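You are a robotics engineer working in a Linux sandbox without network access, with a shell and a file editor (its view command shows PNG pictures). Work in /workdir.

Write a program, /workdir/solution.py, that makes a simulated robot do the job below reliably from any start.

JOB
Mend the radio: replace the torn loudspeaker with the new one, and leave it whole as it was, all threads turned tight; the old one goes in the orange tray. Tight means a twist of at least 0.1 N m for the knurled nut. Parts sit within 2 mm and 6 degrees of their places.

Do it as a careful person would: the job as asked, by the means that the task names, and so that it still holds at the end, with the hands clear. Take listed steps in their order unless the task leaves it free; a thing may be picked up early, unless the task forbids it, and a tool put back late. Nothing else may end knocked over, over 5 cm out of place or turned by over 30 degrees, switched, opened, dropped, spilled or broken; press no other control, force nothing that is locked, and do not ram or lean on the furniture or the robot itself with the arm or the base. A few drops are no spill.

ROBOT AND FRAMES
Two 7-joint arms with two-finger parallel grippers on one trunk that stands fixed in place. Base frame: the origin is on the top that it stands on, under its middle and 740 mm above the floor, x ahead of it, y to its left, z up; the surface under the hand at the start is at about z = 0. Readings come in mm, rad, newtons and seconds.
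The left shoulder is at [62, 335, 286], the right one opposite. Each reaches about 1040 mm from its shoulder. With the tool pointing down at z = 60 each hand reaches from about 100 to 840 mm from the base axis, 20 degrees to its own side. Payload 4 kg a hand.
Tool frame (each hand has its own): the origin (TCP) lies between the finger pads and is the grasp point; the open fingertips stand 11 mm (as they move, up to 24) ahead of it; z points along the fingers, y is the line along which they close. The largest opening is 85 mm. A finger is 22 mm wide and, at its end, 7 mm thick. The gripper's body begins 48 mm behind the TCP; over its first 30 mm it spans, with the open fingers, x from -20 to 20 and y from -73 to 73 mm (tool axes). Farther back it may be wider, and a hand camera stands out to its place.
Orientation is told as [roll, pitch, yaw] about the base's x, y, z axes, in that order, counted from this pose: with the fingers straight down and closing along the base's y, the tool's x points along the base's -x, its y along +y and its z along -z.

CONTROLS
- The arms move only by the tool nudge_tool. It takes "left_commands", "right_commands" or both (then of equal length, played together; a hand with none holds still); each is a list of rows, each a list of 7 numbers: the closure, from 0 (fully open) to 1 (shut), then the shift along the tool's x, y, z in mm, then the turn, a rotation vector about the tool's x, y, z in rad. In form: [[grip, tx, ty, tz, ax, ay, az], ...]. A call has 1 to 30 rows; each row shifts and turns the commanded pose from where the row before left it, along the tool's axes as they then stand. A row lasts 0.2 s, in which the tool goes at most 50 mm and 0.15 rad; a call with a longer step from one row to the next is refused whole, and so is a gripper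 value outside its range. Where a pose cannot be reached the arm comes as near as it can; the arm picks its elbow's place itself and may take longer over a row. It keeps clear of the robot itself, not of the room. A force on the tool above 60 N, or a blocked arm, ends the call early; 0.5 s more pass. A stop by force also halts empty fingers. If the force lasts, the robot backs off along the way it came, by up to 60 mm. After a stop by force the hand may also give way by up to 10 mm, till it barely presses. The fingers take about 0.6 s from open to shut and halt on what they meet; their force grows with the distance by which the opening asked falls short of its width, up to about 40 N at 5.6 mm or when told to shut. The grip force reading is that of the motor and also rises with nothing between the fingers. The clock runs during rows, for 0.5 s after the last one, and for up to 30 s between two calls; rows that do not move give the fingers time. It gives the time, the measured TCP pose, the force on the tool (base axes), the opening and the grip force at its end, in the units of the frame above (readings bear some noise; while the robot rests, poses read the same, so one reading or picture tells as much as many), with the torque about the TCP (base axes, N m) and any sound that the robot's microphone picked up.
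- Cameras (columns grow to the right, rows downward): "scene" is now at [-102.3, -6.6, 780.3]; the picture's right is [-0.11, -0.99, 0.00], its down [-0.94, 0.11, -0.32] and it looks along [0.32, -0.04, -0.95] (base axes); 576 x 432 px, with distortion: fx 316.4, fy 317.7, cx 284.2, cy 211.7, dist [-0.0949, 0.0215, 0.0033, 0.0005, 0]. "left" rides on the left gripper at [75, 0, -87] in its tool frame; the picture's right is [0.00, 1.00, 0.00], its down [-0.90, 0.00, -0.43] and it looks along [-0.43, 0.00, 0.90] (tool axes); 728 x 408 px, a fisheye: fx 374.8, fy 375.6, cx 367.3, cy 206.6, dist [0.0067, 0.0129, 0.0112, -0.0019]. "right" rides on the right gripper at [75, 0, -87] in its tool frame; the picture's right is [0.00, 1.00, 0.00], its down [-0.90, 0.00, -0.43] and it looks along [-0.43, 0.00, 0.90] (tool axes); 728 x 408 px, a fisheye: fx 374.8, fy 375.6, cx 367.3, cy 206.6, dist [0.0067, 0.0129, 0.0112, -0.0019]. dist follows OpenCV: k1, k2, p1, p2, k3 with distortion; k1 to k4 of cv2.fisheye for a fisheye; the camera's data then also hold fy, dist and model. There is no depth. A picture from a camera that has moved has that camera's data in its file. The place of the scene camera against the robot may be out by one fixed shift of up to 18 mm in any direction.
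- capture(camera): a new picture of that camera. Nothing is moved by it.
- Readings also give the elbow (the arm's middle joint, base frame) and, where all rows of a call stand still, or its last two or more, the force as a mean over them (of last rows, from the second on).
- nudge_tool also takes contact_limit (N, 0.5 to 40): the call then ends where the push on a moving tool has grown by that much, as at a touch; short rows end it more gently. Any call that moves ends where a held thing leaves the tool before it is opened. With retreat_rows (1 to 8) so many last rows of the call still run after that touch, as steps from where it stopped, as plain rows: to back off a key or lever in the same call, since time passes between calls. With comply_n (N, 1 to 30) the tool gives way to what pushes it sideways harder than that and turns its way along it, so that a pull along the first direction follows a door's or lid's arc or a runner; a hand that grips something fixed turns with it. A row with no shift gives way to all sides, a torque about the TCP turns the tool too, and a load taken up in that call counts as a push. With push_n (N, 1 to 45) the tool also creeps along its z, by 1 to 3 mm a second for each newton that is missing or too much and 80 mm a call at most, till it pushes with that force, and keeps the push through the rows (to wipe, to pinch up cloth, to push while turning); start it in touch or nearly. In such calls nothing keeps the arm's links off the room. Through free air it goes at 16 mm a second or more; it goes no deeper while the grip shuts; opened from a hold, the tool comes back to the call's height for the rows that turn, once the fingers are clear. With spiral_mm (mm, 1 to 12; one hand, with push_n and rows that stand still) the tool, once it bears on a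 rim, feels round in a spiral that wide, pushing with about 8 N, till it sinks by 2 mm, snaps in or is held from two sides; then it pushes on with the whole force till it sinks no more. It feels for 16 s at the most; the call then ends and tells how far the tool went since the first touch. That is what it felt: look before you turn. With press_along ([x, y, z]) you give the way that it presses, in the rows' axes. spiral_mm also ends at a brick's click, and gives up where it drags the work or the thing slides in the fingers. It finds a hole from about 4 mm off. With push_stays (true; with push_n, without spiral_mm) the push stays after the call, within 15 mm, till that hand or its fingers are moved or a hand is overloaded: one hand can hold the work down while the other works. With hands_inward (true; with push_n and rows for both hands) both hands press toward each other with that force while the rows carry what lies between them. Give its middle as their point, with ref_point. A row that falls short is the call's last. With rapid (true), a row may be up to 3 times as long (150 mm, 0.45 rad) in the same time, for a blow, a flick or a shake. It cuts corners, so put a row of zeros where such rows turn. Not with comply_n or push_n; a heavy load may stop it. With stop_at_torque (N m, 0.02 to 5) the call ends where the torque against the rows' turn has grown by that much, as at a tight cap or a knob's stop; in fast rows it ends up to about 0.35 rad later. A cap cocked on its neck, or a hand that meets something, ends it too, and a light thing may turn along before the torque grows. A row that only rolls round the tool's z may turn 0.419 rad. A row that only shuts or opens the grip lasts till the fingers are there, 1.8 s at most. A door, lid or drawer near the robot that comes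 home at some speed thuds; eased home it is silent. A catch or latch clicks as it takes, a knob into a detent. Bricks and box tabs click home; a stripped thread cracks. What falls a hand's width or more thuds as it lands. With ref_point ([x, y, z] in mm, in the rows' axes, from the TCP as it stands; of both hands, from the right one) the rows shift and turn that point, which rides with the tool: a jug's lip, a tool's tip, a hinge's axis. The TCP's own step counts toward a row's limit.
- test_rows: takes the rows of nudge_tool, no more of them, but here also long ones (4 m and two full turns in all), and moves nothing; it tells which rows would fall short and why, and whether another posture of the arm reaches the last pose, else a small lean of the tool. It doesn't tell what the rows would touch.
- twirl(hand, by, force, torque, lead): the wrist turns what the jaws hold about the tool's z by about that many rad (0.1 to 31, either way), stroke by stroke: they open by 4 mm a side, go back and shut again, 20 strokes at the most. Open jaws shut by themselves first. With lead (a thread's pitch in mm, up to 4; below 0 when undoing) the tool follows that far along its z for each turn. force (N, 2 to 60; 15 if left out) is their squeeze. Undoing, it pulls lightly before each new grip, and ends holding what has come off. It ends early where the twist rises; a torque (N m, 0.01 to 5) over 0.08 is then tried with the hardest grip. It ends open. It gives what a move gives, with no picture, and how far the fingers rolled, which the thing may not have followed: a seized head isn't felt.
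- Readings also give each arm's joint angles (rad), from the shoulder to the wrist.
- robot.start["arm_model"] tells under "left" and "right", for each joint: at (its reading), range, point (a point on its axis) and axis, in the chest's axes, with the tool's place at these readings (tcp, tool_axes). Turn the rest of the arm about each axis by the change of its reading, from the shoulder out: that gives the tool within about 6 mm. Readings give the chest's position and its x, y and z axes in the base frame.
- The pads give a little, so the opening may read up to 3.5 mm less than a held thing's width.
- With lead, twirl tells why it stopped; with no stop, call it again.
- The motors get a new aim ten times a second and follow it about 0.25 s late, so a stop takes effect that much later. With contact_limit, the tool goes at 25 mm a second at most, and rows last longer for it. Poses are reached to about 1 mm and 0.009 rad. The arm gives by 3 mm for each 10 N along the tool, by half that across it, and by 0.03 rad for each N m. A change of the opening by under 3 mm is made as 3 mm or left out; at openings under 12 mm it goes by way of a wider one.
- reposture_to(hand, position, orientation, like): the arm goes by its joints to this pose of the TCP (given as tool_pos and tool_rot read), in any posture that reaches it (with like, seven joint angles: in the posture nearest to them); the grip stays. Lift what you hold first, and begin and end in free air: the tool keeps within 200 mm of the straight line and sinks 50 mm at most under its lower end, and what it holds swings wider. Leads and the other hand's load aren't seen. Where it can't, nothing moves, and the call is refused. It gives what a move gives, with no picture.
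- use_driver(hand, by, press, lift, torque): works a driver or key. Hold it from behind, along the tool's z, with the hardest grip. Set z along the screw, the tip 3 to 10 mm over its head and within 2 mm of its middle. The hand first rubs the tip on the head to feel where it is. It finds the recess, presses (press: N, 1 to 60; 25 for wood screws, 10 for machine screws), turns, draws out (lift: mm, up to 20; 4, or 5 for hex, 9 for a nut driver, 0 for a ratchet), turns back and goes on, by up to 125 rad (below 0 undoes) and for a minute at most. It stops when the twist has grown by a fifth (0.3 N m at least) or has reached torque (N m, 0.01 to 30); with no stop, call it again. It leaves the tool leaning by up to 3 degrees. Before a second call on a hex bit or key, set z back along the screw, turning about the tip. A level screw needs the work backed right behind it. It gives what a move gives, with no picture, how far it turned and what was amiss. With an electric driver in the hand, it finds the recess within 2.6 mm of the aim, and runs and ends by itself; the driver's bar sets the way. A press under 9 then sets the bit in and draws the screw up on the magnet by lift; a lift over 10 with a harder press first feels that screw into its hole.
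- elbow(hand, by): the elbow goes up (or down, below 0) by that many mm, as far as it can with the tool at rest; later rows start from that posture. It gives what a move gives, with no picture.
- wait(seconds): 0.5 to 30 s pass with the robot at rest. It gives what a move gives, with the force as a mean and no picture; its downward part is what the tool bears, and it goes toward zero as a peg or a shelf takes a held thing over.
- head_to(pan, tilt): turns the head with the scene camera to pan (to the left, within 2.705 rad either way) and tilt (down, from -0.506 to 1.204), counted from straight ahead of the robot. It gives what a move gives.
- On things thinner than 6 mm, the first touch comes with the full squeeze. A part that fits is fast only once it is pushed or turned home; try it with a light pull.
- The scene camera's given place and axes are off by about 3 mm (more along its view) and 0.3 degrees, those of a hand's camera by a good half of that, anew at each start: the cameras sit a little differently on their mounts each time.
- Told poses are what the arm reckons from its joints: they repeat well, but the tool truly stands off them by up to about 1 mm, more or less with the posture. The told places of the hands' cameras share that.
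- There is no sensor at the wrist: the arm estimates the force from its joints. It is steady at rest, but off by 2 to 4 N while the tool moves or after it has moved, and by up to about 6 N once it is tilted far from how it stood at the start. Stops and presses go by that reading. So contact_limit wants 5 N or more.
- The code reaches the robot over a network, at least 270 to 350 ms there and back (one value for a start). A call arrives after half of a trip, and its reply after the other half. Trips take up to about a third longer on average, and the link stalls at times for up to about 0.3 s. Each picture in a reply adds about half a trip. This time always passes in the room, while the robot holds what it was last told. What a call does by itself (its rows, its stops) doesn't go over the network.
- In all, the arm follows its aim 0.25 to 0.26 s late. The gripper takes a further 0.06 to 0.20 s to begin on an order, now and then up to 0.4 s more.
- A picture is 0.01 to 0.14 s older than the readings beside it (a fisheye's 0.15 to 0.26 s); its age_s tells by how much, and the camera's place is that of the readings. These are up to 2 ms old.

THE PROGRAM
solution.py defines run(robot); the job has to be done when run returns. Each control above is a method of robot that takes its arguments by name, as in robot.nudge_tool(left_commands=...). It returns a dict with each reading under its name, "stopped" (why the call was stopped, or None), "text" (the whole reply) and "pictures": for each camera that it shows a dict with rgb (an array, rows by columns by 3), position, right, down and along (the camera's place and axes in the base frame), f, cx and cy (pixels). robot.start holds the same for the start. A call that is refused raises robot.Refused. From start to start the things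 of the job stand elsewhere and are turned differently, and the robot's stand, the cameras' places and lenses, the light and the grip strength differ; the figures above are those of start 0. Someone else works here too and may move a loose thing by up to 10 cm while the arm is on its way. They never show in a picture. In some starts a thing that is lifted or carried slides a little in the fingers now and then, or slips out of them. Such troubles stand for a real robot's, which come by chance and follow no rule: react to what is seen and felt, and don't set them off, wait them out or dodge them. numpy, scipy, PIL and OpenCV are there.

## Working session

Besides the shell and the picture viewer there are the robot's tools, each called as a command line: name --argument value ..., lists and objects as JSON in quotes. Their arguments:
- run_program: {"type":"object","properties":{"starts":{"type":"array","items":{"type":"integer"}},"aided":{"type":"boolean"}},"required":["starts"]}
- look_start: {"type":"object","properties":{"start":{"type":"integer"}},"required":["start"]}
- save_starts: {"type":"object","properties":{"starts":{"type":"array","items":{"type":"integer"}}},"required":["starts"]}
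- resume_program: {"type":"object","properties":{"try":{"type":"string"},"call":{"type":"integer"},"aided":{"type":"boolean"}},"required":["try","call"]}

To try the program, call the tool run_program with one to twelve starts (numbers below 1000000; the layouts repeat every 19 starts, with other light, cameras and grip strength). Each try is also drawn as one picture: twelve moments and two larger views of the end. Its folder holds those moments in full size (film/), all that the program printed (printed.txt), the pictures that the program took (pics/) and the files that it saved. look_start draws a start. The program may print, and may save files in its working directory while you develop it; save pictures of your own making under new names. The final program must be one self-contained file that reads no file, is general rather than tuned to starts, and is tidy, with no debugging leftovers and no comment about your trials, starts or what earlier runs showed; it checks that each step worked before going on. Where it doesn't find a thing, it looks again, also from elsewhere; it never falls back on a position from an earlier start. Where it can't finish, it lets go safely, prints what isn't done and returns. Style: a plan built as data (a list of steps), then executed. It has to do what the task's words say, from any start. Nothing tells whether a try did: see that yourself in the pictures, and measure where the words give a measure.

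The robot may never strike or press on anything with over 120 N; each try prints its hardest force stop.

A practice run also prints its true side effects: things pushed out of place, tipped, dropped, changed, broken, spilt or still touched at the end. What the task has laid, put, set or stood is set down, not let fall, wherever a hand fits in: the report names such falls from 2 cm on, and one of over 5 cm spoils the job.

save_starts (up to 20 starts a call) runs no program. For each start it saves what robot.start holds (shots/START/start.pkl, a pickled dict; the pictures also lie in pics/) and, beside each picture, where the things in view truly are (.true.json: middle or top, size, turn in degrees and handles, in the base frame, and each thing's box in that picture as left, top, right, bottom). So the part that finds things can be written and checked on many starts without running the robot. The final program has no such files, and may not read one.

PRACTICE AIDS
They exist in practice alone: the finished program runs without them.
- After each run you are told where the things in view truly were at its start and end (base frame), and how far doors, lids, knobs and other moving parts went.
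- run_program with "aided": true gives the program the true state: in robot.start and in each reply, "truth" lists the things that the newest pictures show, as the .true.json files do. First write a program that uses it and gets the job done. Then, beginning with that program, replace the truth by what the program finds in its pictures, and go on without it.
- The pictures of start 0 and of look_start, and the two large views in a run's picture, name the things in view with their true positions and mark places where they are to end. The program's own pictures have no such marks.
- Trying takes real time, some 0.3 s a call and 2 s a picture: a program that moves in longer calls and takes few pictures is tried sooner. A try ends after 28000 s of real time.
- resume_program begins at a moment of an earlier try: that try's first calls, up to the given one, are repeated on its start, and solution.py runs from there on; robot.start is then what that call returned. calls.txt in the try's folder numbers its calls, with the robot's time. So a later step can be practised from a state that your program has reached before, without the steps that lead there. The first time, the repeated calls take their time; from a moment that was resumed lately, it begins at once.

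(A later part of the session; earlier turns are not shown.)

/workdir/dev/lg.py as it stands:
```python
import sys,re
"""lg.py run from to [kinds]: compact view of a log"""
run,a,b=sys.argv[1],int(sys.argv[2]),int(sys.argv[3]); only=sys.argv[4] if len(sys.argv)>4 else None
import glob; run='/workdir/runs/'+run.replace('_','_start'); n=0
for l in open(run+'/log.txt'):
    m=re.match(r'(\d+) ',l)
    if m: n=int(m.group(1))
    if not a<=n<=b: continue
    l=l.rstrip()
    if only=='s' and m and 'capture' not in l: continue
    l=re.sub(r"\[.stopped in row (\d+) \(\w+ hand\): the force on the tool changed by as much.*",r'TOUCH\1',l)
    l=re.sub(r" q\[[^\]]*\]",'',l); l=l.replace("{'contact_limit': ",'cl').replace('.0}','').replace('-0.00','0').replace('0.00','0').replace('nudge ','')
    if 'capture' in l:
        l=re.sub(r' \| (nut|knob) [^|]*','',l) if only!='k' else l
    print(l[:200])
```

```bash
cd /workdir && sed -n 300,620p src/h_job.py; cat dev/wrap.py; cat dev/mk.sh
```

```text
        self.rig.shifts["scene"] += shift[:3]
        places = {thing: place + shift for thing, place in self.world.places.items()}
        self.world = replace(self.world, places={**places, RADIO: radio}, span=tuple(self.world.span + shift[0]))

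    def move_radio(self, place):
        hand = self.fetch(RADIO, lambda: self.planner.carry_to(self.world, holds_for(RADIO), place)).hand
        if self.home is None:
            self.home = self.rig.holds[hand].place(self.rig.pose(hand)) * (1, 1, 0, 1)
        self.bring_over(hand, place)
        self.set_down(hand, place)
        self.look(hand, RADIO)

    def make_room(self):
        """Have the radio where both hands can work on it, and book spots for its large parts."""
        self.world = self.world.unbooked()
        bench = self.planner.bench(self.world)
        if bench is None:
            raise Trouble("there is no place where both hands can work on the radio")
        if bench is not self.world.places[RADIO]:
            self.move_radio(bench)
        planned = self.planner.layout(self.world.setting(RADIO, bench))
        self.bench = self.world.places[RADIO]
        self.world = (planned or self.world).setting(RADIO, self.bench)

    def calibrate(self, hand):
        """Find how the hand's camera is off its given place, from how the radio seems to move as the hand turns."""
        points = [self.world.seat(part) for part in (PANEL, *NUTS.values())]
        poses = max((self.planner.lookouts(self.world, hand, point, 108.0) for point in points),
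                    key=lambda poses: min(len(poses), 7))
        if len(poses) < 4:
            raise Trouble(f"the {hand} hand cannot turn over the radio")
        spread = min((len(poses) - 1) // 2, 3)
        outline, shots = self.world.outline(RADIO), []
        self.rig.shifts[hand] = np.zeros(3)
        poses = poses[(len(poses) - 1) // 2 - spread::spread][:3]
        for pose in sorted(poses, key=lambda pose: -SIDE[hand] * pose[3]):
            self.alone(hand, pose, LOOK_OPENING)
            view = self.rig.view(hand)
            if self.see(view, RADIO) is None:
                raise Trouble("the radio is not to be seen where it was")
            shots.append((view, axes_of(self.rig.pose(hand)), view.fit(outline, self.world.places[RADIO], give=7.0).place))
        z = np.mean([place[2] for _, _, place in shots])
        seen = np.array([view.fit(outline, (*place[:2], z, place[3])).place for view, _, place in shots])
        effect = np.vstack([np.c_[np.eye(2), -axes[:2, :2]] for _, axes, _ in shots])
        solution = np.linalg.lstsq(effect, seen[:, :2].ravel(), rcond=None)[0]
        if np.abs(effect @ solution - seen[:, :2].ravel()).max() > 1.5:
            raise Trouble("the views of the radio do not agree")
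        self.rig.shifts[hand] = np.array([*solution[2:], z])
        self.world = self.world.setting(RADIO, (*solution[:2], 0.0, seen[:, 3].mean()))

    def ready_speaker(self):
        """Bring the new loudspeaker to where a hand can take it straight into the radio."""
        holds, seat = holds_for(NEW_SPEAKER), self.world.seat(NEW_SPEAKER)
        if not self.planner.carry_to(self.world, holds, seat):
            drop = self.fetch(NEW_SPEAKER, lambda: self.planner.relay(self.world, holds, seat))
            self.stow(drop.hand, drop.low)

    def station(self, end):
        station = next(self.planner.stations(self.world, end), None)
        if not station:
            raise Trouble(f"the hands cannot both come to the {SHAFTS[end]} shaft")
        return station

    def man(self, part, share):
        """Bring one hand over the part's shaft, that far through its sweep, and hold the radio down with the other."""
        rig, hold = self.rig, Hold.meant(part)
        for _ in range(4):
            station, seat = self.station(part.end), self.world.seat(part)
            low = hold.pose(seat, np.interp(share, (0, 1), station.yaws))
            self.alone(station.hand, raised(low, hover_rise(self.world, seat)), part.width + GAPE,
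                       [low, *(hold.pose(seat, yaw) for yaw in station.yaws)])
            if self.look(station.hand, RADIO) < 4:
                break
        else:
            raise Trouble("the radio does not stay in one place")
        holder = OTHER[station.hand]
        self.travel(holder, backed(station.press, PRESS_RISE), 0.0, [station.press])
        touch = rig.descend(holder, station.press, 6.0)
        if touch is None or touch > 3.5:
            raise Trouble("the holding hand did not find the panel")
        rig.play(holder, [raised(rig.pose(holder), -4)])
        return station.hand, low[3], station.yaws[1] - station.yaws[0]

    def stop_holding(self, hand):
        self.rig.rise(hand, self.rig.pose(hand)[2] + PRESS_RISE + 4)
        self.retire(hand)

    def pull_off(self, knob):
        if knob in self.world.fitted:
            hand, yaw, _ = self.man(knob, 0.5)
            seat, z = self.world.seat(knob), self.rig.pose(hand)[2]
            self.lift(hand, self.grasp(hand, Hold.meant(knob), yaw, seat), z)
            self.stop_holding(OTHER[hand])
            self.stow(hand, seat)

    def go_round(self, hand, nut, yaw, z):
        """Put the open fingers round the nut that stands at height z, right about its shaft."""
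        low = Hold.meant(nut).pose(np.r_[self.world.seat(nut)[:2], z, 0.0], yaw)
        self.rig.openings[hand] = NUT_OPENING
        if (self.rig.descend(hand, low) or 0) > 2:
            raise Trouble(f"the fingers met something on their way round the {nut.name}")
        self.rig.move(hand, [low])

    def wind(self, hand, nut, sweep, goal, press=0.0):
        """Turn the nut till it is undone by that many turns, in strokes: grip, turn, let go, turn back."""
        ajar, before = closure(NUT_OPENING), self.rig.pose(hand)
        down, up = ([[grip, 0, 0, way * press, 0, 0, 0]] * bool(press) for grip, way in ((1, 1), (ajar, -1)))
        stroke = [[1, 0, 0, 0, 0, 0, 0], *down, *roll(1, sweep), [ajar, 0, 0, 0, 0, 0, 0], *up, *roll(ajar, -sweep)]
        while (count := min(math.ceil((self.turns[nut] - goal) * 2 * math.pi / sweep), 30 // len(stroke))) > 0:
            if self.rig.send(hand, stroke * count) or abs(self.rig.pose(hand)[3] - before[3]) > 0.1:
                raise Trouble(f"the hand was stopped while turning the {nut.name}")
            self.turns[nut] -= count * sweep / (2 * math.pi)

    def unscrew(self, nut):
        if nut in self.world.fitted:
            hand, yaw, sweep = self.man(nut, 0.0)
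            seat, z = self.world.seat(nut), self.rig.pose(hand)[2]
            self.go_round(hand, nut, yaw, PANEL_TOP)
            self.turns[nut] = min(self.turns[nut], NUT_TURNS - 1)
            self.wind(hand, nut, -sweep, NUT_TURNS + 1.2)
            self.rig.rise(hand, self.rig.pose(hand)[2] + THREAD_TOP - PANEL_TOP + 1)
            self.lift(hand, self.grasp(hand, Hold.meant(nut), yaw, np.r_[seat[:2], THREAD_TOP, seat[3]]), z)
            self.stop_holding(OTHER[hand])
            self.stow(hand, seat)

    def take_out(self, part):
        if part in self.world.fitted:
            drop = self.fetch(part, lambda: self.planner.carry_aside(self.world, holds_for(part)))
            self.stow(drop.hand, drop.low)

    def tray_floor(self):
        return self.world.places[TRAY] + (0, 0, TRAY_FLOOR, 0)

    def discard(self, speaker):
        if self.world.bearer(self.world.place(speaker)) is TRAY:
            return
        hand = self.fetch_for(speaker, self.tray_floor)
        for _ in range(3):
            self.bring_over(hand, self.tray_floor())
            if self.look(hand, TRAY) < NEARLY:
                return self.set_down(hand, self.tray_floor())
        raise Trouble("the tray does not stay in one place")

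    def check_hold(self, hand, view):
        """Measure how the thing sits in the hand."""
        hold, pose = self.rig.holds[hand], self.rig.pose(hand)
        thing, meant = hold.thing, hold.place(pose)
        sighting = view.best_match(thing, thing.outline, meant, 6.0, 0.05)
        if sighting.score < FAINT or apart(thing, meant, sighting.place) > (5 if thing.period else 2.5):
            raise Trouble(f"the {thing.name} has shifted in the fingers")
        self.rig.holds[hand] = hold.seen(sighting.place, pose)

    def put_in(self, part):
        """Set the part into its seat; a nut goes as far as its thread."""
        if part in self.world.fitted:
            return
        rig = self.rig

        def seat():
            place = self.world.seat(part)
            return np.r_[place[:2], THREAD_TOP, place[3]] if part in NUTS.values() else place

        hands = HANDS
        if part is PANEL:
            carry = self.planner.carry_to(self.world, holds_for(part), seat())
            if carry:
                self.alone(carry[1].hand, carry[1].high, part.width + GAPE)
                self.look(carry[1].hand, RADIO)
                hands = [carry[1].hand]
        hand = self.fetch_for(part, seat, hands)
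        for _ in range(3):
            site = self.bring_over(hand, seat())
            view = rig.view(hand)
            self.check_hold(hand, view)
            if part is not PANEL and self.look(hand, RADIO, view) > NEARLY:
                continue
            if self.insert(hand, seat()):
                rig.let_go(hand)
                self.world = self.world.fitting(part)
                rig.rise(hand, site.high[2])
                return
            rig.rise(hand, site.high[2])
        raise Trouble(f"the {part.name} does not go into its seat")

    def insert(self, hand, seat):
        """Lower the held part into its seat; tells whether it went home."""
        rig, hold = self.rig, self.rig.holds[hand]
        part, start = hold.thing, rig.pose(hand)
        low = hold.pose(seat, start[3] + (wrap(seat[3] + hold.turn - start[3]) if part.keyed else 0))
        depth = part.entry - seat[2] + 3
        rig.move(hand, [at_height(low, start[2])])
        if rig.descend(hand, raised(low, depth)) is not None:
            return False
        touch = rig.descend(hand, low, 4.0, depth)
        if touch is None:
            return False
        if part in KNOBS.values() and touch < 3.5:
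            for force in (20.0, 30.0):
                rig.push(hand, force, 6)
                if rig.heard("snap"):
                    return True
            return False
        return touch < 2.0

    def slips(self, hand, nut, angle):
        """One stroke in which the fingers' width tells whether they ride over the corners of a tight nut."""
        rig, widths, ajar = self.rig, [], closure(NUT_OPENING)
        for rows in ([[1, 0, 0, 0, 0, 0, 0], *roll(1, angle - 0.6)], *[roll(1, 0.2)] * 3):
            rig.send(hand, rows)
            widths.append(rig.width(hand))
        rig.send(hand, [[ajar, 0, 0, 0, 0, 0, 0], *roll(ajar, -angle)])
        if min(widths) < nut.width - 3:
            raise Trouble(f"the fingers have lost the {nut.name}")
        return max(widths) - min(widths) > 1.0

    def tighten(self, nut):
        rig = self.rig
        hand, yaw, sweep = self.man(nut, 1.0)
        z = rig.pose(hand)[2]
        self.go_round(hand, nut, yaw, PANEL_TOP)
        self.turns[nut] = min(self.turns[nut], NUT_TURNS)
        self.wind(hand, nut, sweep, NUT_TURNS - 2, press=0.8)
        self.wind(hand, nut, sweep, 0.0)
        slipped = 0
        for _ in range(16):
            slipped = slipped + 1 if self.slips(hand, nut, math.pi / 2) else 0
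            if slipped == 2:
                break
        top = Hold.meant(nut).pose(self.world.seat(nut), yaw) + (0, 0, nut.height - nut.bite, 0, 0, 0)
        rig.rise(hand, top[2] + 9)
        rig.jaws(hand, 12.0)
        touch = rig.descend(hand, top, 4.0, 9.0)
        down = touch is not None and touch < 2
        rig.rise(hand, z)
        self.stop_holding(OTHER[hand])
        if slipped < 2 or not down:
            self.turns[nut] = 0.0 if down else 3.0
            raise Trouble(f"the {nut.name} is not tight on the panel")

    def restore_radio(self):
        """Put the radio back where it stood, or as near to that as it can be set down."""
        self.bench = None
        here = self.world.places[RADIO]
        if self.home is not None and apart(RADIO, here, self.home) > 15:
            away = (here - self.home) * (1, 1, 0, 0) / max(math.dist(here[:2], self.home[:2]), 30.0)
            places = [self.home + away * short for short in (0, 10, 20, 30)]
            self.move_radio(next((place for place in places
                                  if self.planner.carry_to(self.world, holds_for(RADIO), place)), self.home))

    def finish(self):
        for hand in HANDS:
            self.retire(hand)

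    def recover(self, trouble):
        """Come out of a mishap to a known state: hands empty and at rest, and all things found."""
        if isinstance(trouble, Slipped):
            self.world = self.world.setting(trouble.thing, trouble.place * (1, 1, 0, 1))
            self.lost.add(trouble.thing)
        self.let_go_safely()
        for thing in sorted(self.lost, key=lambda thing: -thing.length):
            self.search(thing)
        if self.bench is not None and apart(RADIO, self.bench, self.world.places[RADIO]) > 20:
            self.make_room()

    def let_go_safely(self):
        for hand in HANDS:
            self.back_out(hand)
        for hand in sorted(HANDS, key=lambda hand: bool(self.rig.holds[hand])):
            if self.rig.holds[hand]:
                self.stow(hand, self.rig.pose(hand))
            self.retire(hand)


# ---------------------------------------------------------------- the plan

PLAN = [
    ("move the arms out of the way", Mender.clear_arms),
    ("find the radio, the tray and the new loudspeaker", Mender.find_things),
    ("set the radio where both hands can work on it", Mender.make_room),
    *[(f"true up the {hand} hand's camera", Mender.calibrate, hand) for hand in HANDS],
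    ("bring the new loudspeaker within reach", Mender.ready_speaker),
    *[(f"pull off the {knob.name}", Mender.pull_off, knob) for knob in KNOBS.values()],
    *[(f"unscrew the {nut.name}", Mender.unscrew, nut) for nut in NUTS.values()],
    ("lift off the front panel", Mender.take_out, PANEL),
    ("lift out the clamp ring with the grille", Mender.take_out, RING),
    ("lay the torn loudspeaker in the tray", Mender.discard, OLD_SPEAKER),
    ("seat the new loudspeaker", Mender.put_in, NEW_SPEAKER),
    ("put back the clamp ring with the grille", Mender.put_in, RING),
    ("put back the front panel", Mender.put_in, PANEL),
    *[step for nut in NUTS.values() for step in ((f"set the {nut.name} on its shaft", Mender.put_in, nut),
                                                 (f"turn the {nut.name} tight", Mender.tighten, nut))],
    *[(f"press on the {knob.name}", Mender.put_in, knob) for knob in KNOBS.values()],
    ("put the radio back in its place", Mender.restore_radio),
    ("take the hands clear", Mender.finish),
]
ATTEMPTS = 4


def carry_out(mender, robot, words, action, *things):
    trouble = None
    for _ in range(ATTEMPTS):
        try:
            if trouble:
                mender.recover(trouble)
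            action(mender, *things)
            return True
        except (Trouble, robot.Refused) as error:
            print(f"While trying to {words}: {error}.")
            trouble = error
    return False


def run(robot):
    mender = Mender(robot)
    for number, step in enumerate(PLAN):
        if not carry_out(mender, robot, *step):
            carry_out(mender, robot, "let go safely", Mender.let_go_safely)
            print("Not done: " + "; ".join(words for words, *_ in PLAN[number:]) + ".")
            return
    print("The radio is mended, and the torn loudspeaker is in the tray.")


# ================================================================ dev wrapper
import pickle, time, os, traceback
RESUME = None
STOP = None
THINGS = {t.name: t for t in [*KNOBS.values(), *NUTS.values(), PANEL, RING, OLD_SPEAKER, NEW_SPEAKER, RADIO, TRAY, LEAFLET]}
LOG = open("log.txt", "a", buffering=1)
def f1(v): return "[" + " ".join("%.1f" % x if i < 3 else "%.2f" % x for i, x in enumerate(v)) + "]"
class Spy:
    def __init__(s, robot):
        s.r, s.n, s.Refused, s.start, s.truth, s.pic = robot, 0, robot.Refused, robot.start, [], -1
    def __getattr__(s, name):
        f = getattr(s.r, name)
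        def call(**kw):
            s.n += 1
            r = f(**kw)
            if name == "capture":
                s.pic = s.n; s.truth = [t for t in r.get("truth", []) if "centre" in t]
                p = dict(r["pictures"][kw["camera"]]); p["rgb"] = cv2.imencode(".png", p["rgb"])[1]
                pickle.dump({"pic": p, "truth": s.truth}, open("v%03d.pkl" % s.n, "wb"))
                print(f"{s.n} capture {kw['camera']} " + " | ".join(f"{t['name'].split()[-1]} {t['centre'][0]:.0f},{t['centre'][1]:.0f} z{t['foot_top_z'][0]:.0f} y{t['yaw']:.0f}" + (f" TILT{t['tilt']:.0f}" if t['tilt'] > 1.5 else "") for t in s.truth if t["name"] != "leaflet"), file=LOG)
                return r
            h = kw.get("hand") or ("right" if "right_commands" in kw else "left")
            rows = kw.get(h + "_commands", [])
            ex = [l[:150] for l in r["text"].split("\n") if l and not l.startswith(("left_", "right_", "time", "chest", "head", "pictures", "left joints", "right joints"))]
            opt = {k: v for k, v in kw.items() if k in ("contact_limit", "push_n", "spiral_mm", "stop_at_torque", "comply_n")}
            print(f"{s.n} t{r['time']:.0f} {name[:5]} {h[0]} {len(rows)}r {opt or ''} {f1(r[h+'_tool_pos']+r[h+'_tool_rot'])} F{f1(r[h+'_wrist_force'])} Mz{r[h+'_moment'][2]:.2f} w{r[h+'_grip_width']} q{np.round(r[h+'_joint angles'],1)} {ex or ''}", file=LOG)
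            return r
        return call
SPY = None
_best = View.best_match
def best_match(view, thing, outline, place, reach, twist):
    r = _best(view, thing, outline, place, reach, twist)
    print(f"    see {thing.name} r{reach:.0f} guess {f1(place)} -> {f1(r.place)} ({math.degrees(r.place[3]):.1f}) score {r.score:.2f} seen {r.seen:.2f}", file=LOG)
    pickle.dump((SPY.pic, thing.name, outline, place, reach, twist, view.origin, cv2.imencode(".png", view.clear)[1], r.place, r.score, r.seen), open("matches.pkl", "ab"))
    return r
View.best_match = best_match
def freeze(m):
    return dict(places={t.name: p for t, p in m.world.places.items()}, fitted=[t.name for t in m.world.fitted], span=m.world.span, home=m.home, bench=m.bench,
                turns={t.name: v for t, v in m.turns.items()}, shifts=m.rig.shifts, openings=m.rig.openings, arm_model=MODEL, chest=CHEST)
def run(robot):
    global SPY, MODEL, CHEST
    SPY = spy = Spy(robot); first = 0
    if RESUME:
        first = RESUME[1]; st = pickle.load(open(f"/workdir/runs/{RESUME[0]}/state{first:02d}.pkl", "rb"))
        spy.start = {**st["reading"], **robot.start, "arm_model": st["arm_model"], "chest position": st["chest"]}; spy.n = st["n"]
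    MODEL, CHEST = spy.start["arm_model"], spy.start["chest position"]
    m = Mender(spy)
    if RESUME:
        m.world = World({THINGS[n]: p for n, p in st["places"].items()}, frozenset(THINGS[n] for n in st["fitted"]), st["span"])
        m.bench = st.get('bench', m.world.places.get(RADIO))
        m.home, m.turns, m.rig.shifts, m.rig.openings = st["home"], {THINGS[n]: v for n, v in st["turns"].items()}, st["shifts"], st["openings"]
    for number, step in enumerate(PLAN):
        if number < first: continue
        if STOP is not None and number >= STOP: return
        reading = {k: v for k, v in m.rig.reading.items() if k not in ("pictures",)}
        pickle.dump({**freeze(m), "n": spy.n, "reading": reading}, open(f"state{number:02d}.pkl", "wb"))
        print(f"== {number} {step[0]} (after call {spy.n}, t {m.rig.reading['time']:.0f})", file=LOG)
        try:
            ok = carry_out(m, spy, *step)
        except Exception:
            print(traceback.format_exc()[-900:]); return
        if step[1] is Mender.calibrate: print("    shifts", {k: f1(v) for k, v in m.rig.shifts.items()}, f1(m.world.places[RADIO]), file=LOG)
        if not ok:
            print("FAILED at", number, step[0], "call", spy.n); return
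    print("all done, t", m.rig.reading["time"], "calls", spy.n)
import builtins
def print(*a, **k):
    builtins.print(*a, **k)
    if "file" not in k: builtins.print("!!", *a, file=LOG)
#!/bin/bash
# usage: mk.sh [RESUME python expr] [STOP] [extra file]
cd /workdir; cat src/*.py dev/wrap.py $3 | sed "s|^RESUME = None|RESUME = ${1:-None}|; s|^STOP = None|STOP = ${2:-None}|" > solution.py; python3 -m py_compile solution.py
```

```bash
cd /workdir/dev && python3 lg.py 028_12 175 206 | cut -c1-260 | head -70; echo; grep -n "!!" ../runs/02[78]*/log.txt | cut -c1-200
```

```text
175 t628 l 2r  [159.0 -86.7 85.0 0 0 1.63] F[1.4 -1.2 -1.7] Mz-0.04 w58.5
== 13 seat the new loudspeaker (after call 175, t 628)
176 t630 l 3r  [248.3 -164.3 79.2 0 -0.01 1.57] F[1.6 0.2 -0.4] Mz0.34 w58.5
177 capture left case 214,59 z0 y-89 | loudspeaker 249,-166 z0 y141 | ring 247,226 z0 y-90 | grille 247,226 z1 y-90 | panel 114,151 z0 y-135| knob 142,61 z0 y-90| knob 264,-90 z0 y-76 | loudspeaker 15
    see new loudspeaker r9 guess [248.2 -164.4 0.0 -2.36] -> [250.4 -166.3 0.0 -2.36] (-135.0) score 0.81 seen 1.00
178 t634 l 11r cl6 [250.0 -166.4 40.5 0 0 1.57] F[0.3 -1.5 1.2] Mz0.15 w58.5
179 t636 l 1r  [250.2 -166.8 41.1 0 0 1.57] F[0.3 -1.5 1.4] Mz0.14 w45.9
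180 t639 l 10r cl16 [250.2 -166.3 79.8 0 0 1.57] F[0.6 -0.3 -1.7] Mz-0.07 w45.9
181 t640 l 12r  [246.8 -144.2 84.9 0 0.01 1.57] F[1.3 -1.0 -0.4] Mz-0.01 w0.0 ['stopped in row 2 (left hand): the held thing left the tool; the commanded pose is now the measured one']
!! While trying to seat the new loudspeaker: the new loudspeaker slipped out of the fingers.
182 t642 l 4r  [246.6 -143.9 240.2 0 0.01 1.57] F[0.9 -1.1 -1.0] Mz-0.02 w29.9
183 t645 repos l 0r  [360.0 320.6 420.2 0 0 2.62] F[1.2 -1.7 -0.9] Mz-0.07 w29.9
184 t648 r 8r  [306.3 -143.3 165.1 0 0 -3.14] F[-0.1 0.4 -0.2] Mz-0.09 w70.4
185 capture right case 214,59 z0 y-89 | loudspeaker 232,-144 z-11 y141 TILT60 | ring 247,226 z0 y-90 | grille 247,226 z1 y-90 | panel 114,151 z0 y-135| knob 142,61 z0 y-90| knob 264,-90 z0 y-76 | loud
    see new loudspeaker r9 guess [246.8 -143.7 0.0 -2.36] -> [248.1 -141.7 0.0 -2.36] (-135.0) score 0.32 seen 1.00
    see new loudspeaker r30 guess [246.8 -143.7 0.0 -2.36] -> [248.2 -141.7 0.0 -2.36] (-135.0) score 0.31 seen 1.00
    see new loudspeaker r120 guess [246.8 -143.7 0.0 -2.36] -> [248.2 -141.7 0.0 -2.36] (-135.0) score 0.31 seen 1.00
186 t650 r 2r  [306.2 -144.3 240.4 0 0 -3.14] F[-0.1 -0.2 -1.0] Mz-0.11 w30.3
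187 t655 repos r 0r  [360.0 -320.0 420.1 0 0.01 -2.62] F[0.5 0.4 0.9] Mz-0.02 w30.3
188 t659 l 15r  [249.1 -203.5 165.5 0 0 1.58] F[0.2 0.0 0.3] Mz0.06 w70.0
189 capture left case 214,59 z0 y-89 | loudspeaker 232,-144 z-11 y141 TILT60 | ring 247,226 z0 y-90 | grille 247,226 z1 y-90 | panel 114,151 z0 y-135| knob 142,61 z0 y-90| loudspeaker 159,-85 z4 y-86 
    see new loudspeaker r9 guess [246.8 -143.7 0.0 -2.36] -> [236.9 -153.5 0.0 -2.36] (-135.0) score 0.33 seen 1.00
    see new loudspeaker r30 guess [246.8 -143.7 0.0 -2.36] -> [236.9 -153.5 0.0 -2.36] (-135.0) score 0.33 seen 1.00
    see new loudspeaker r120 guess [246.8 -143.7 0.0 -2.36] -> [236.9 -153.6 0.0 -2.36] (-135.0) score 0.33 seen 1.00
190 t661 l 2r  [248.9 -203.6 240.0 0 0 1.58] F[1.0 -1.4 0.4] Mz0.08 w29.9
191 t666 repos l 0r  [360.8 319.9 420.2 0 0 2.62] F[1.6 -1.2 0.1] Mz0 w29.9
192 t669 r 10r  [243.6 -85.2 164.4 -0.01 -0.01 -1.56] F[-0.7 -0.6 0.3] Mz-0.14 w70.4
193 capture right case 214,59 z0 y-89 | loudspeaker 232,-144 z-11 y141 TILT60 | ring 247,226 z0 y-90 | grille 247,226 z1 y-90 | panel 114,151 z0 y-135| knob 142,61 z0 y-90| knob 264,-90 z0 y-76 | loud
    see new loudspeaker r9 guess [246.8 -143.7 0.0 -2.36] -> [237.3 -134.0 0.0 -2.36] (-135.0) score 0.12 seen 1.00
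    see new loudspeaker r30 guess [246.8 -143.7 0.0 -2.36] -> [228.0 -141.5 0.0 -2.36] (-135.0) score 0.28 seen 1.00
    see new loudspeaker r120 guess [246.8 -143.7 0.0 -2.36] -> [228.0 -141.5 0.0 -2.36] (-135.0) score 0.28 seen 1.00
194 t671 r 2r  [244.2 -85.7 240.5 0 0 -1.57] F[-0.8 0.9 -0.8] Mz-0.10 w30.3
195 t674 repos r 0r  [359.6 -319.8 420.1 0 0 -2.62] F[-0.3 1.5 1.0] Mz-0.20 w30.3
196 t679 l 19r  [188.6 -142.8 163.4 0 0 0.01] F[1.4 0.4 0.3] Mz0.10 w70.0
197 capture left case 214,59 z0 y-89 | loudspeaker 232,-144 z-11 y141 TILT60 | ring 247,226 z0 y-90 | grille 247,226 z1 y-90 | panel 114,151 z0 y-135| knob 142,61 z0 y-90| knob 264,-90 z0 y-76 | louds
    see new loudspeaker r9 guess [246.8 -143.7 0.0 -2.36] -> [235.4 -143.0 0.0 -2.36] (-135.0) score 0.19 seen 1.00
    see new loudspeaker r30 guess [246.8 -143.7 0.0 -2.36] -> [228.3 -125.5 0.0 -2.36] (-135.0) score 0.25 seen 0.97
    see new loudspeaker r120 guess [246.8 -143.7 0.0 -2.36] -> [225.7 -130.0 0.0 -2.36] (-135.0) score 0.24 seen 1.00
198 t682 l 2r  [189.0 -143.7 238.4 0 0 0.01] F[-0.5 0.4 0.1] Mz0.13 w29.9
199 t686 repos l 0r  [360.1 320.0 419.8 0 0 2.62] F[1.6 -2.1 -0.9] Mz-0.04 w29.9
200 t690 r 9r  [308.9 -84.6 165.9 0 0 3.14] F[0.4 0.0 0.0] Mz-0.08 w70.4
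201 capture right case 214,59 z0 y-89 | loudspeaker 232,-144 z-11 y141 TILT60 | ring 247,226 z0 y-90 | grille 247,226 z1 y-90 | panel 114,151 z0 y-135| knob 142,61 z0 y-90| knob 264,-90 z0 y-76 | loud
    see new loudspeaker r9 guess [247.6 -85.0 0.0 -2.36] -> [247.6 -85.0 0.0 -2.36] (-135.0) score 0 seen 0
    see new loudspeaker r30 guess [247.6 -85.0 0.0 -2.36] -> [220.4 -80.4 0.0 -2.36] (-135.0) score 0.23 seen 0.29
    see new loudspeaker r120 guess [247.6 -85.0 0.0 -2.36] -> [247.5 -137.5 0.0 -2.36] (-135.0) score 0.25 seen 1.00
202 t693 r 5r  [307.1 -255.9 164.9 0 0 3.14] F[0.1 1.3 -0.4] Mz-0.02 w70.4
203 capture right case 214,59 z0 y-89 | loudspeaker 232,-144 z-11 y141 TILT60 | ring 247,226 z0 y-90 | grille 247,226 z1 y-90 | panel 114,151 z0 y-135| knob 142,61 z0 y-90| knob 264,-90 z0 y-76 | loud
    see new loudspeaker r9 guess [247.6 -255.0 0.0 -2.36] -> [247.6 -255.0 0.0 -2.36] (-135.0) score 0 seen 0
    see new loudspeaker r30 guess [247.6 -255.0 0.0 -2.36] -> [247.6 -255.0 0.0 -2.36] (-135.0) score 0 seen 0
    see new loudspeaker r120 guess [247.6 -255.0 0.0 -2.36] -> [247.1 -152.9 0.0 -2.36] (-135.0) score 0.33 seen 0.60
204 t696 r 7r  [108.1 -84.1 165.2 0 0 3.14] F[-0.2 0.4 -0.5] Mz-0.08 w70.4
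205 capture right case 214,59 z0 y-89 | loudspeaker 232,-144 z-11 y141 TILT60 | ring 247,226 z0 y-90 | grille 247,226 z1 y-90 | panel 114,151 z0 y-135| knob 142,61 z0 y-90| knob 264,-90 z0 y-76 | loud
    see new loudspeaker r9 guess [47.9 -85.0 0.0 -2.36] -> [47.9 -85.0 0.0 -2.36] (-135.0) score 0 seen 0
    see new loudspeaker r30 guess [47.9 -85.0 0.0 -2.36] -> [47.9 -85.0 0.0 -2.36] (-135.0) score 0 seen 0
    see new loudspeaker r120 guess [47.9 -85.0 0.0 -2.36] -> [71.6 -13.8 0.0 -2.36] (-135.0) score 0.42 seen 0.39
206 t699 r 2r  [108.1 -83.5 238.8 0 0 3.14] F[0.0 0.3 0.0] Mz-0.22 w30.3

../runs/027_start0/log.txt:296:!! While trying to set the volume nut on its shaft: the radio is not to be seen where it was.
../runs/027_start0/log.txt:495:!! all done, t 1193.4 calls 408
../runs/027_start1/log.txt:25:!! While trying to set the radio where both hands can work on it: the radio is not to be seen where it was.
../runs/027_start1/log.txt:36:!! While trying to set the radio where both hands can work on it: the radio is not to be seen where it was.
../runs/027_start1/log.txt:47:!! While trying to set the radio where both hands can work on it: the radio is not to be seen where it was.
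../runs/027_start1/log.txt:58:!! While trying to set the radio where both hands can work on it: the radio is not to be seen where it was.
../runs/027_start1/log.txt:59:!! FAILED at 2 set the radio where both hands can work on it call 30
../runs/027_start15/log.txt:382:!! While trying to set the tuning nut on its shaft: the tuning nut is not to be seen where it was.
../runs/027_start15/log.txt:390:!! While trying to set the tuning nut on its shaft: no hand can carry the tuning nut from where it is.
../runs/027_start15/log.txt:393:!! While trying to set the tuning nut on its shaft: no hand can carry the tuning nut from where it is.
../runs/027_start15/log.txt:394:!! While trying to set the tuning nut on its shaft: no hand can carry the tuning nut from where it is.
../runs/027_start15/log.txt:395:!! FAILED at 18 set the tuning nut on its shaft call 319
../runs/027_start7/log.txt:321:!! While trying to set the volume nut on its shaft: the radio is not to be seen where it was.
../runs/027_start7/log.txt:522:!! all done, t 1219.4 calls 422
../runs/028_start1/log.txt:211:!! While trying to seat the new loudspeaker: the new loudspeaker has shifted in the fingers.
../runs/028_start1/log.txt:272:!! While trying to put back the front panel: the front panel has shifted in the fingers.
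../runs/028_start1/log.txt:466:!! all done, t 1244.6 calls 378
../runs/028_start10/log.txt:431:!! all done, t 1142.6 calls 355
../runs/028_start11/log.txt:444:!! all done, t 1173.1 calls 364
../runs/028_start12/log.txt:222:!! While trying to seat the new loudspeaker: the new loudspeaker slipped out of the fingers.
../runs/028_start12/log.txt:301:!! While trying to seat the new loudspeaker: the new loudspeaker is nowhere to be seen.
../runs/028_start12/log.txt:380:!! While trying to seat the new loudspeaker: the new loudspeaker is nowhere to be seen.
../runs/028_start12/log.txt:459:!! While trying to seat the new loudspeaker: the new loudspeaker is nowhere to be seen.
../runs/028_start12/log.txt:460:!! FAILED at 13 seat the new loudspeaker call 307
../runs/028_start15/log.txt:422:!! all done, t 1142.6 calls 345
../runs/028_start2/log.txt:435:!! all done, t 1189.3 calls 360
../runs/028_start3/log.txt:430:!! all done, t 1148.3 calls 354
../runs/028_start4/log.txt:358:!! While trying to turn the tuning nut tight: the fingers have lost the tuning nut.
../runs/028_start4/log.txt:448:!! all done, t 1156.3 calls 370
../runs/028_start5/log.txt:271:!! While trying to put back the front panel: the front panel does not go into its seat.
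../runs/028_start5/log.txt:305:!! While trying to set the volume nut on its shaft: the volume nut slipped out of the fingers.
../runs/028_start5/log.txt:314:!! While trying to set the volume nut on its shaft: the left hand did not get where it was sent.
../runs/028_start5/log.txt:481:!! While trying to put the radio back in its place: the radio does not come free.
../runs/028_start5/log.txt:501:!! all done, t 1308.6 calls 411
../runs/028_start6/log.txt:425:!! all done, t 1173.8 calls 349
../runs/028_start8/log.txt:402:!! all done, t 1080.7 calls 328
../runs/028_start9/log.txt:426:!! all done, t 1105.8 calls 349
```

```bash
cd /workdir/dev && cat lg.py sh.py crop.py hs.py mv.py ed.py; ls
```

```text
import sys,re
"""lg.py run from to [kinds]: compact view of a log"""
run,a,b=sys.argv[1],int(sys.argv[2]),int(sys.argv[3]); only=sys.argv[4] if len(sys.argv)>4 else None
import glob; run='/workdir/runs/'+run.replace('_','_start'); n=0
for l in open(run+'/log.txt'):
    m=re.match(r'(\d+) ',l)
    if m: n=int(m.group(1))
    if not a<=n<=b: continue
    l=l.rstrip()
    if only=='s' and m and 'capture' not in l: continue
    l=re.sub(r"\[.stopped in row (\d+) \(\w+ hand\): the force on the tool changed by as much.*",r'TOUCH\1',l)
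    l=re.sub(r" q\[[^\]]*\]",'',l); l=l.replace("{'contact_limit': ",'cl').replace('.0}','').replace('-0.00','0').replace('0.00','0').replace('nudge ','')
    if 'capture' in l:
        l=re.sub(r' \| (nut|knob) [^|]*','',l) if only!='k' else l
    print(l[:200])
from common import *
THINGS = {t.name: t for t in [*KNOBS.values(), *NUTS.values(), PANEL, RING, OLD_SPEAKER, NEW_SPEAKER, RADIO, TRAY, LEAFLET]}
TN={'radio':'radio case','front panel':'radio front panel','clamp ring with the grille':'clamp ring','torn loudspeaker':'torn loudspeaker','new loudspeaker':'new loudspeaker','orange tray':'orange tray','leaflet':'leaflet',
    'volume knob':'radio knob','tuning knob':'radio knob','volume nut':'knurled nut','tuning nut':'knurled nut'}
def rundir(run): return '/workdir/runs/'+run.replace('_','_start')
def matches(run):
    f=open(rundir(run)+'/matches.pkl','rb'); out=[]
    while True:
        try: out.append(pickle.load(f))
        except EOFError: return out
def load(run,n):
    d=pickle.load(open(rundir(run)+'/v%03d.pkl'%n,'rb')); p=dict(d['pic']); p['rgb']=cv2.imdecode(p['rgb'],1); return p,d['truth']
def view_of(run,m):
    p,tr=load(run,m[0]); v=View(p,m[6]-np.array(p['position'])); v.clear=cv2.imdecode(m[7],0); return v,tr
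def true_place(tr,name,near):
    ts=[t for t in tr if t['name']==TN[name]]
    if not ts: return None
    t=min(ts,key=lambda t:math.dist(t['centre'][:2],near[:2])); return np.array([*t['centre'][:2],t['foot_top_z'][0],math.radians(t['yaw'])])
def draw(v,items,k=2,mask=True,gain=None):
    im=v.rgb.copy(); im*=gain or 230/np.percentile(im,99)
    if mask: im[v.clear==0]*=0.6
    im=cv2.resize(np.clip(im,0,255).astype(np.uint8),None,fx=k,fy=k,interpolation=cv2.INTER_CUBIC)
    for pts,c in items:
        for u in v.project(pts[:,:3]): cv2.circle(im,tuple(np.round(((u+0.5)*k-0.5)*8).astype(int).tolist()),9,c,-1,cv2.LINE_AA,3)
    return im[:,:,::-1]
if __name__=='__main__':
    run=sys.argv[1]; ims=[]
    for a in sys.argv[2:]:
        if '_' in a: run=a; continue
        ms=[m for m in matches(run) if m[0]==int(a)]; seen=set(); items=[]
        for m in ms:
            if m[1] in seen: continue
            seen.add(m[1]); v,tr=view_of(run,m); items.append((placed(m[2],m[8]),(0,255,0)))
        ims.append(draw(v,items,2 if len(sys.argv)<5 else 1))
    if len(ims)>2:
        ims+=[ims[0]*0]*(len(ims)%2); ims=[np.hstack(ims[i:i+2]) for i in range(0,len(ims),2)]
    cv2.imwrite('/tmp/o.png',np.vstack(ims))
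"""crop.py run name n...: crops round a thing's true place"""
from sh import *
run,name=sys.argv[1:3]; tiles=[]
for n in sys.argv[3:]:
    p,tr=load(run,int(n)); v=View(p,np.zeros(3)); ts=[t for t in tr if name in t['name']]; t=max(ts,key=lambda t:t['tilt']); print(n,t)
    c=np.array(t['centre']); u=v.project(c); r=int(max(t['size'])*0.9/v.grain(c)); im=cv2.getRectSubPix(v.rgb,(2*r,2*r),tuple(map(float,u)))
    tiles.append(cv2.resize(np.clip((im/np.percentile(im,99))**0.7*255,0,255).astype(np.uint8),(360,360),interpolation=cv2.INTER_CUBIC))
k=min(4,len(tiles)); tiles+=[tiles[0]*0]*(-len(tiles)%k)
cv2.imwrite('/tmp/o.png',np.vstack([np.hstack(tiles[i:i+k]) for i in range(0,len(tiles),k)])[:,:,::-1])
"""held sightings: measured less meant, in the camera's frame (forward, sideways), and truth"""
from sh import *
for run in sys.argv[1:]:
    for m in matches(run):
        if m[4]==6.0:
            v,tr=view_of(run,m); fw=-v.axes[:2,1]/np.linalg.norm(v.axes[:2,1]); sd=np.array([fw[1],-fw[0]]); d=m[8]-m[3]; t=true_place(tr,m[1],m[3]); th=THINGS[m[1]]
            r=v.fit(th.outline,m[8],th.period>0,True); e=r.place-m[3]; tilt=min([(math.dist(x['centre'][:2],m[3][:2]),x['tilt']) for x in tr if x['name']==TN[m[1]]],default=(0,-1))[1]
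            print(f"{run}:{m[0]} {m[1][:12]:12s} fw {d[:2]@-fw:+.1f} sd {d[:2]@sd:+.1f} yaw {math.degrees(d[3]):+.1f} sc {m[9]:.2f} seen {m[10]:.2f} | free z: fw {e[:2]@-fw:+.1f} z {e[2]:+.1f} sc {r.score:.2f} | true z {(t-m[3])[2] if t is not None else 99:+.1f} tilt {tilt}")
"""things that moved between two pictures, by the truth"""
from sh import *
import glob
for run in sys.argv[1:]:
    last={}; out=[]
    for f in sorted(glob.glob(rundir(run)+'/v*.pkl')):
        n=int(f[-7:-4]); tr=pickle.load(open(f,'rb'))['truth']
        for name in {t['name'] for t in tr}:
            ts=[t for t in tr if t['name']==name]
            if name in ('knurled nut','radio knob') and len(ts)<2: continue
            for i,t in enumerate(ts):
                k=(name,i); p=np.r_[t['centre'][:2],t['foot_top_z'][0]]
                if k in last and math.dist(p[:2],last[k][:2])>9 and p[2]<5 and last[k][2]<5 and abs(p[2]-last[k][2])<2: out.append(f"{n}:{name.split()[-1]} {last[k][:2].astype(int)}->{p[:2].astype(int)}")
                if t['tilt']>4 and (k not in last or math.dist(p,last[k])>2): out.append(f"{n}:{name.split()[-1]} TILT{t['tilt']:.0f} z{p[2]:.0f}")
                last[k]=p
    print(run,'; '.join(o for o in out if 'loudspeaker' not in o or 'TILT' in o or True)[:420])
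def sub(p, *pairs):
    s=open('/workdir/src/'+p).read()
    for a,b in pairs:
        assert s.count(a)==1,(p,a,s.count(a))
        s=s.replace(a,b)
    open('/workdir/src/'+p,'w').write(s)
def span(p,a,b,new):
    s=open('/workdir/src/'+p).read(); assert s.count(a)==1,(a,s.count(a)); i=s.index(a); j=s.index(b,i) if b else len(s); open('/workdir/src/'+p,'w').write(s[:i]+new+s[j:])
b1.py
b2.py
ba.py
base.py
cam.py
common.py
crop.py
d1.py
d2.py
d3.py
d4.py
d5.py
d6.py
d7.py
d8.py
d9.py
e1.py
e10.py
e11.py
e12.py
e13.py
e14.py
e15.py
e16.py
e2.py
e3.py
e4.py
e5.py
e6.py
e7.py
e8.py
e9.py
ed.py
el.py
er.py
ev.py
fake.py
hs.py
kin0.py
lg.py
lib.py
mk.sh
mont.py
mv.py
ov.py
p1.py
p2.py
pr.py
rc.py
rc2.py
rect.py
sh.py
t1.py
t2.py
t3.py
t4.py
t5.py
t6.py
truths.py
v1.py
v2.py
v3.py
v4.py
wrap.py
x1.py
z1.py
```

```bash
cd /workdir/dev && python3 crop.py 028_12 loudspeaker 185 189 193 197 | cut -c1-500; python3 lg.py 028_5 238 262 k| cut -c1-250; python3 lg.py 028_5 205 236 | cut -c1-200
```

```text
185 {'name': 'new loudspeaker', 'centre': [232.0, -144.0, 17.0], 'size': [46.0, 46.0, 23.0], 'yaw': 141.0, 'tilt': 60, 'foot_top_z': [-11.0, 45.0]}
189 {'name': 'new loudspeaker', 'centre': [232.0, -144.0, 17.0], 'size': [46.0, 46.0, 23.0], 'yaw': 141.0, 'tilt': 60, 'foot_top_z': [-11.0, 45.0]}
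193 {'name': 'new loudspeaker', 'centre': [232.0, -144.0, 17.0], 'size': [46.0, 46.0, 23.0], 'yaw': 141.0, 'tilt': 60, 'foot_top_z': [-11.0, 45.0]}
197 {'name': 'new loudspeaker', 'centre': [232.0, -144.0, 17.0], 'size': [46.0, 46.0, 23.0], 'yaw': 141.0, 'tilt': 60, 'foot_top_z': [-11.0, 45.0]}
238 t755 r 19r cl6 [215.4 -2.6 44.6 0.01 0 -1.58] F[-1.1 -0.8 0.3] Mz0.05 w57.9 TOUCH19
239 t756 r 1r  [215.4 -3.5 44.7 0.01 0 -1.58] F[0.4 -1.3 -0.1] Mz-0.07 w70.1
240 t757 r 2r  [215.2 -3.3 93.8 0 0 -1.58] F[0.2 0.2 -0.5] Mz0.03 w70.1
== 16 set the volume nut on its shaft (after call 240, t 757)
241 t759 r 4r  [214.7 -2.4 239.9 0 0 -1.58] F[0.0 -0.6 -0.8] Mz0.07 w30.1
242 t762 repos r 0r  [359.5 -320.2 419.4 -0.01 0 -2.62] F[-1.6 0.8 -0.5] Mz0.07 w30.1
243 t768 l 23r  [23.5 -195.5 65.9 0 0 -0.53] F[-0.6 0.3 1.7] Mz-0.01 w30.4
244 capture left case 215,-3 z0 y-90 | loudspeaker 215,-3 z4 y22 | ring 215,-2 z27 y-91 | grille 215,-3 z28 y-91 | panel 215,-3 z22 y-90 | nut 24,-196 z0 y-6 | knob 83,-165 z0 y-90 | nut 157,-45 z0 y1
    see volume nut r9 guess [23.5 -195.3 0.0 -0.79] -> [23.5 -194.5 0.0 -0.79] (-45.3) score 0.72 seen 1.00
245 t772 l 12r cl6 [24.2 -194.7 26.1 -0.01 0 -0.53] F[-1.0 -1.4 1.3] Mz-0.05 w30.4
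246 t773 l 1r  [24.3 -194.6 26.0 -0.01 0 -0.53] F[-1.0 -1.4 1.3] Mz-0.05 w20.3
247 t776 l 10r cl16 [24.4 -194.5 66.3 -0.01 0 -0.53] F[-1.1 -0.1 0.8] Mz0.06 w0.0 ['stopped in row 10 (left hand): the held thing left the tool; the commanded pose is now the measured one']
!! While trying to set the volume nut on its shaft: the volume nut slipped out of the fingers.
248 t778 l 6r  [100.5 -75.2 240.1 -0.01 0 -0.53] F[-0.7 -0.1 0.7] Mz-0.22 w30.1
249 t782 repos l 0r  [359.8 320.3 420.4 0 0 2.62] F[-1.5 -0.7 1.0] Mz0.06 w30.1
250 t787 r 15r  [23.5 -134.5 165.2 0 0 -1.57] F[0.7 -0.2 0.2] Mz-0.07 w70.1
251 capture right case 215,-3 z0 y-90 | loudspeaker 215,-3 z4 y22 | grille 215,-3 z28 y-91 | panel 215,-3 z22 y-90 | nut 24,-195 z0 y14 | knob 83,-165 z0 y-90 | nut 157,-45 z0 y1 | knob 81,180 z0 y-90
    see volume nut r9 guess [23.7 -194.1 0.0 -0.79] -> [24.7 -194.0 0.0 -0.79] (-45.3) score 0.73 seen 1.00
252 t791 r 8r  [208.0 -221.1 240.3 0 0 -1.57] F[-1.1 -0.9 -0.7] Mz-0.02 w30.1
253 t794 repos r 0r  [360.3 -319.7 419.9 0 0 -2.62] F[-0.5 -0.1 -0.9] Mz0.05 w30.1
254 t799 l 23r  [28.2 -195.4 63.3 0.01 0 -0.53] F[-0.5 -0.4 0.8] Mz-0.02 w30.1
!! While trying to set the volume nut on its shaft: the left hand did not get where it was sent.
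255 t802 l 6r  [102.5 -74.4 240.1 -0.01 -0.01 -0.53] F[0.0 -0.8 1.8] Mz-0.06 w30.1
256 t806 repos l 0r  [360.1 320.3 419.6 0 0 2.62] F[-0.3 -1.0 0.7] Mz-0.10 w30.1
257 t812 l 23r  [24.6 -195.2 68.0 0 0 -0.53] F[-0.5 0.3 0.4] Mz0.01 w30.1
258 capture left case 215,-3 z0 y-90 | loudspeaker 215,-3 z4 y22 | grille 215,-3 z28 y-91 | panel 215,-3 z22 y-90 | nut 24,-195 z0 y14 | knob 83,-165 z0 y-90 | nut 157,-45 z0 y1 | knob 81,180 z0 y-90 
    see volume nut r9 guess [24.7 -194.0 0.0 -0.79] -> [23.7 -194.2 0.0 -0.79] (-45.3) score 0.74 seen 1.00
259 t816 l 12r cl6 [23.3 -193.5 25.7 0 0 -0.53] F[-0.3 -1.0 2.2] Mz-0.09 w30.1
260 t818 l 1r  [23.3 -193.5 25.7 0 0 -0.53] F[-0.2 -1.1 2.1] Mz-0.11 w18.9
261 t821 l 10r cl16 [22.5 -193.6 65.0 0 0 -0.53] F[0.8 -0.4 2.1] Mz0 w18.9
262 t826 l 17r  [216.0 68.1 97.3 0 0 -0.53] F[0.1 -0.8 -0.5] Mz-0.13 w18.9
205 t684 r 2r  [215.3 -2.2 93.4 0 -0.01 -1.57] F[0.2 -0.1 -1.0] Mz0.04 w57.9
206 t685 r 1r  [216.2 -1.4 92.8 0 0 -1.58] F[0.3 -0.9 -0.9] Mz-0.12 w57.9
207 capture right case 215,-3 z0 y-90 | loudspeaker 215,-3 z4 y23 | ring 215,-2 z27 y-91 | grille 215,-3 z28 y-91 | panel 216,-2 z67 y-91| knob 83,-165 z0 y-90| knob 81,180 z0 y-90 | loudspeaker 180,-
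    see front panel r6 guess [216.7 -1.7 70.7 -1.59] -> [216.9 -1.5 70.7 -1.59] (-90.9) score 0.77 seen 0.65
208 t686 r 1r  [216.2 -1.4 92.8 0 0 -1.58] F[0.2 -0.8 -1.1] Mz-0.11 w57.9
209 t689 r 7r cl6 [215.6 -1.0 72.7 0 0 -1.57] F[-0.2 -1.5 0.2] Mz0.06 w57.9
210 t693 r 19r cl6 [216.2 -1.4 48.0 0 0 -1.58] F[0.1 -0.7 0.3] Mz-0.06 w57.9 TOUCH18
211 t695 r 6r cl6 [215.8 -1.0 48.0 0 0 -1.58] F[-0.1 -0.3 1.6] Mz-0.02 w57.9 TOUCH5
212 t696 r 2r  [214.8 -1.1 93.5 0 -0.01 -1.58] F[0.3 -1.7 -1.0] Mz-0.05 w57.9
213 t697 r 1r  [216.7 -1.0 92.3 0 0 -1.57] F[-0.4 -0.7 -1.8] Mz-0.04 w57.9
214 capture right case 215,-2 z0 y-90 | loudspeaker 215,-2 z4 y22 | ring 215,-2 z27 y-91 | grille 215,-2 z28 y-91 | panel 216,-2 z66 y-90| knob 83,-165 z0 y-90| knob 81,180 z0 y-90 | loudspeaker 180,-
    see front panel r6 guess [217.4 -1.1 70.2 -1.58] -> [217.3 -1.5 70.2 -1.58] (-90.4) score 0.78 seen 0.65
215 t699 r 1r  [216.6 -1.0 92.3 0 0 -1.57] F[-0.4 -0.7 -1.7] Mz-0.02 w57.9
216 t701 r 7r cl6 [215.4 -2.3 73.6 0 0 -1.58] F[0.2 -0.1 -0.4] Mz0.10 w57.9
217 t706 r 19r cl6 [216.3 -0.0 47.9 0 0 -1.58] F[-0.1 -0.3 -0.4] Mz-0.11 w57.9 TOUCH18
218 t708 r 6r cl6 [215.4 -1.0 48.0 0 0 -1.58] F[-0.1 0.0 -0.8] Mz0.06 w57.9 TOUCH5
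219 t709 r 2r  [214.9 -1.3 93.1 0 -0.01 -1.58] F[-0.5 -0.5 -1.0] Mz-0.12 w57.9
!! While trying to put back the front panel: the front panel does not go into its seat.
220 t712 r 11r  [158.5 151.3 62.9 -0.01 0 -2.09] F[0.0 -1.0 0.5] Mz0.13 w57.9
221 t716 r 16r cl6 [157.4 150.6 26.1 0 0 -2.09] F[0.0 0.1 -0.5] Mz0.14 w57.9 TOUCH13
222 t717 r 8r cl6 [157.3 151.3 25.9 0 0 -2.09] F[-0.7 -1.2 0.5] Mz0.07 w57.9 TOUCH5
223 t719 r 1r  [157.5 150.3 26.1 0 0 -2.09] F[-1.0 -1.0 -0.3] Mz0.10 w70.1
224 t720 r 2r  [157.1 150.5 66.5 0 0 -2.09] F[-1.2 -1.1 0.6] Mz-0.03 w70.1
225 t722 r 5r  [158.0 150.9 240.2 0 0 -2.09] F[-0.5 -1.0 -0.9] Mz-0.06 w30.1
226 t726 repos r 0r  [359.9 -320.2 419.5 -0.01 0 -2.62] F[0.0 -0.7 -0.2] Mz-0.10 w30.1
227 t730 r 12r  [218.6 -2.7 92.7 0.01 -0.01 -1.58] F[0.0 -0.2 0.3] Mz-0.08 w70.1
228 capture right case 215,-2 z0 y-90 | loudspeaker 215,-2 z4 y23 | ring 215,-2 z27 y-91 | grille 215,-2 z28 y-91 | panel 157,150 z0 y-120| knob 83,-165 z0 y-90| knob 81,180 z0 y-90 | loudspeaker 180,
    see radio r9 guess [216.5 -1.5 0.0 -1.58] -> [216.2 -2.6 0.0 -1.58] (-90.5) score 0.66 seen 0.86
229 t733 r 7r  [157.0 150.8 62.7 -0.01 0 -2.10] F[-0.2 -1.4 0.3] Mz0.01 w70.1
230 capture right case 215,-2 z0 y-90 | loudspeaker 215,-2 z4 y23 | ring 215,-2 z27 y-91 | grille 215,-2 z28 y-91 | panel 157,150 z0 y-120| knob 83,-165 z0 y-90| knob 81,180 z0 y-90 | loudspeaker 180,
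    see front panel r9 guess [157.5 150.6 0.0 -2.10] -> [158.0 149.9 0.0 -2.09] (-120.0) score 0.80 seen 0.83
231 t738 r 12r cl6 [158.6 149.6 22.8 0.01 0 -2.10] F[-0.5 -0.7 0.6] Mz0.13 w70.1
232 t740 r 1r  [158.4 150.4 22.9 0.01 0 -2.09] F[0.3 -0.3 0.3] Mz-0.09 w57.9
233 t743 r 10r cl16 [158.3 149.7 61.9 0.01 0 -2.09] F[0.2 -0.4 -1.3] Mz-0.01 w57.9
234 t746 r 11r  [215.0 -1.8 93.1 0 0 -1.58] F[-0.5 -0.4 -1.5] Mz-0.08 w57.9
235 capture right case 215,-2 z0 y-90 | loudspeaker 215,-2 z4 y23 | ring 215,-2 z27 y-91 | grille 215,-2 z28 y-91 | panel 215,-1 z70 y-90| knob 83,-165 z0 y-90| knob 81,180 z0 y-90 | loudspeaker 180,-
    see front panel r6 guess [215.0 -2.4 70.2 -1.58] -> [216.0 -1.5 70.2 -1.58] (-90.6) score 0.80 seen 0.65
236 t748 r 1r  [215.9 -3.3 93.1 0 0 -1.58] F[0.4 -0.1 -0.9] Mz-0.03 w57.9
```

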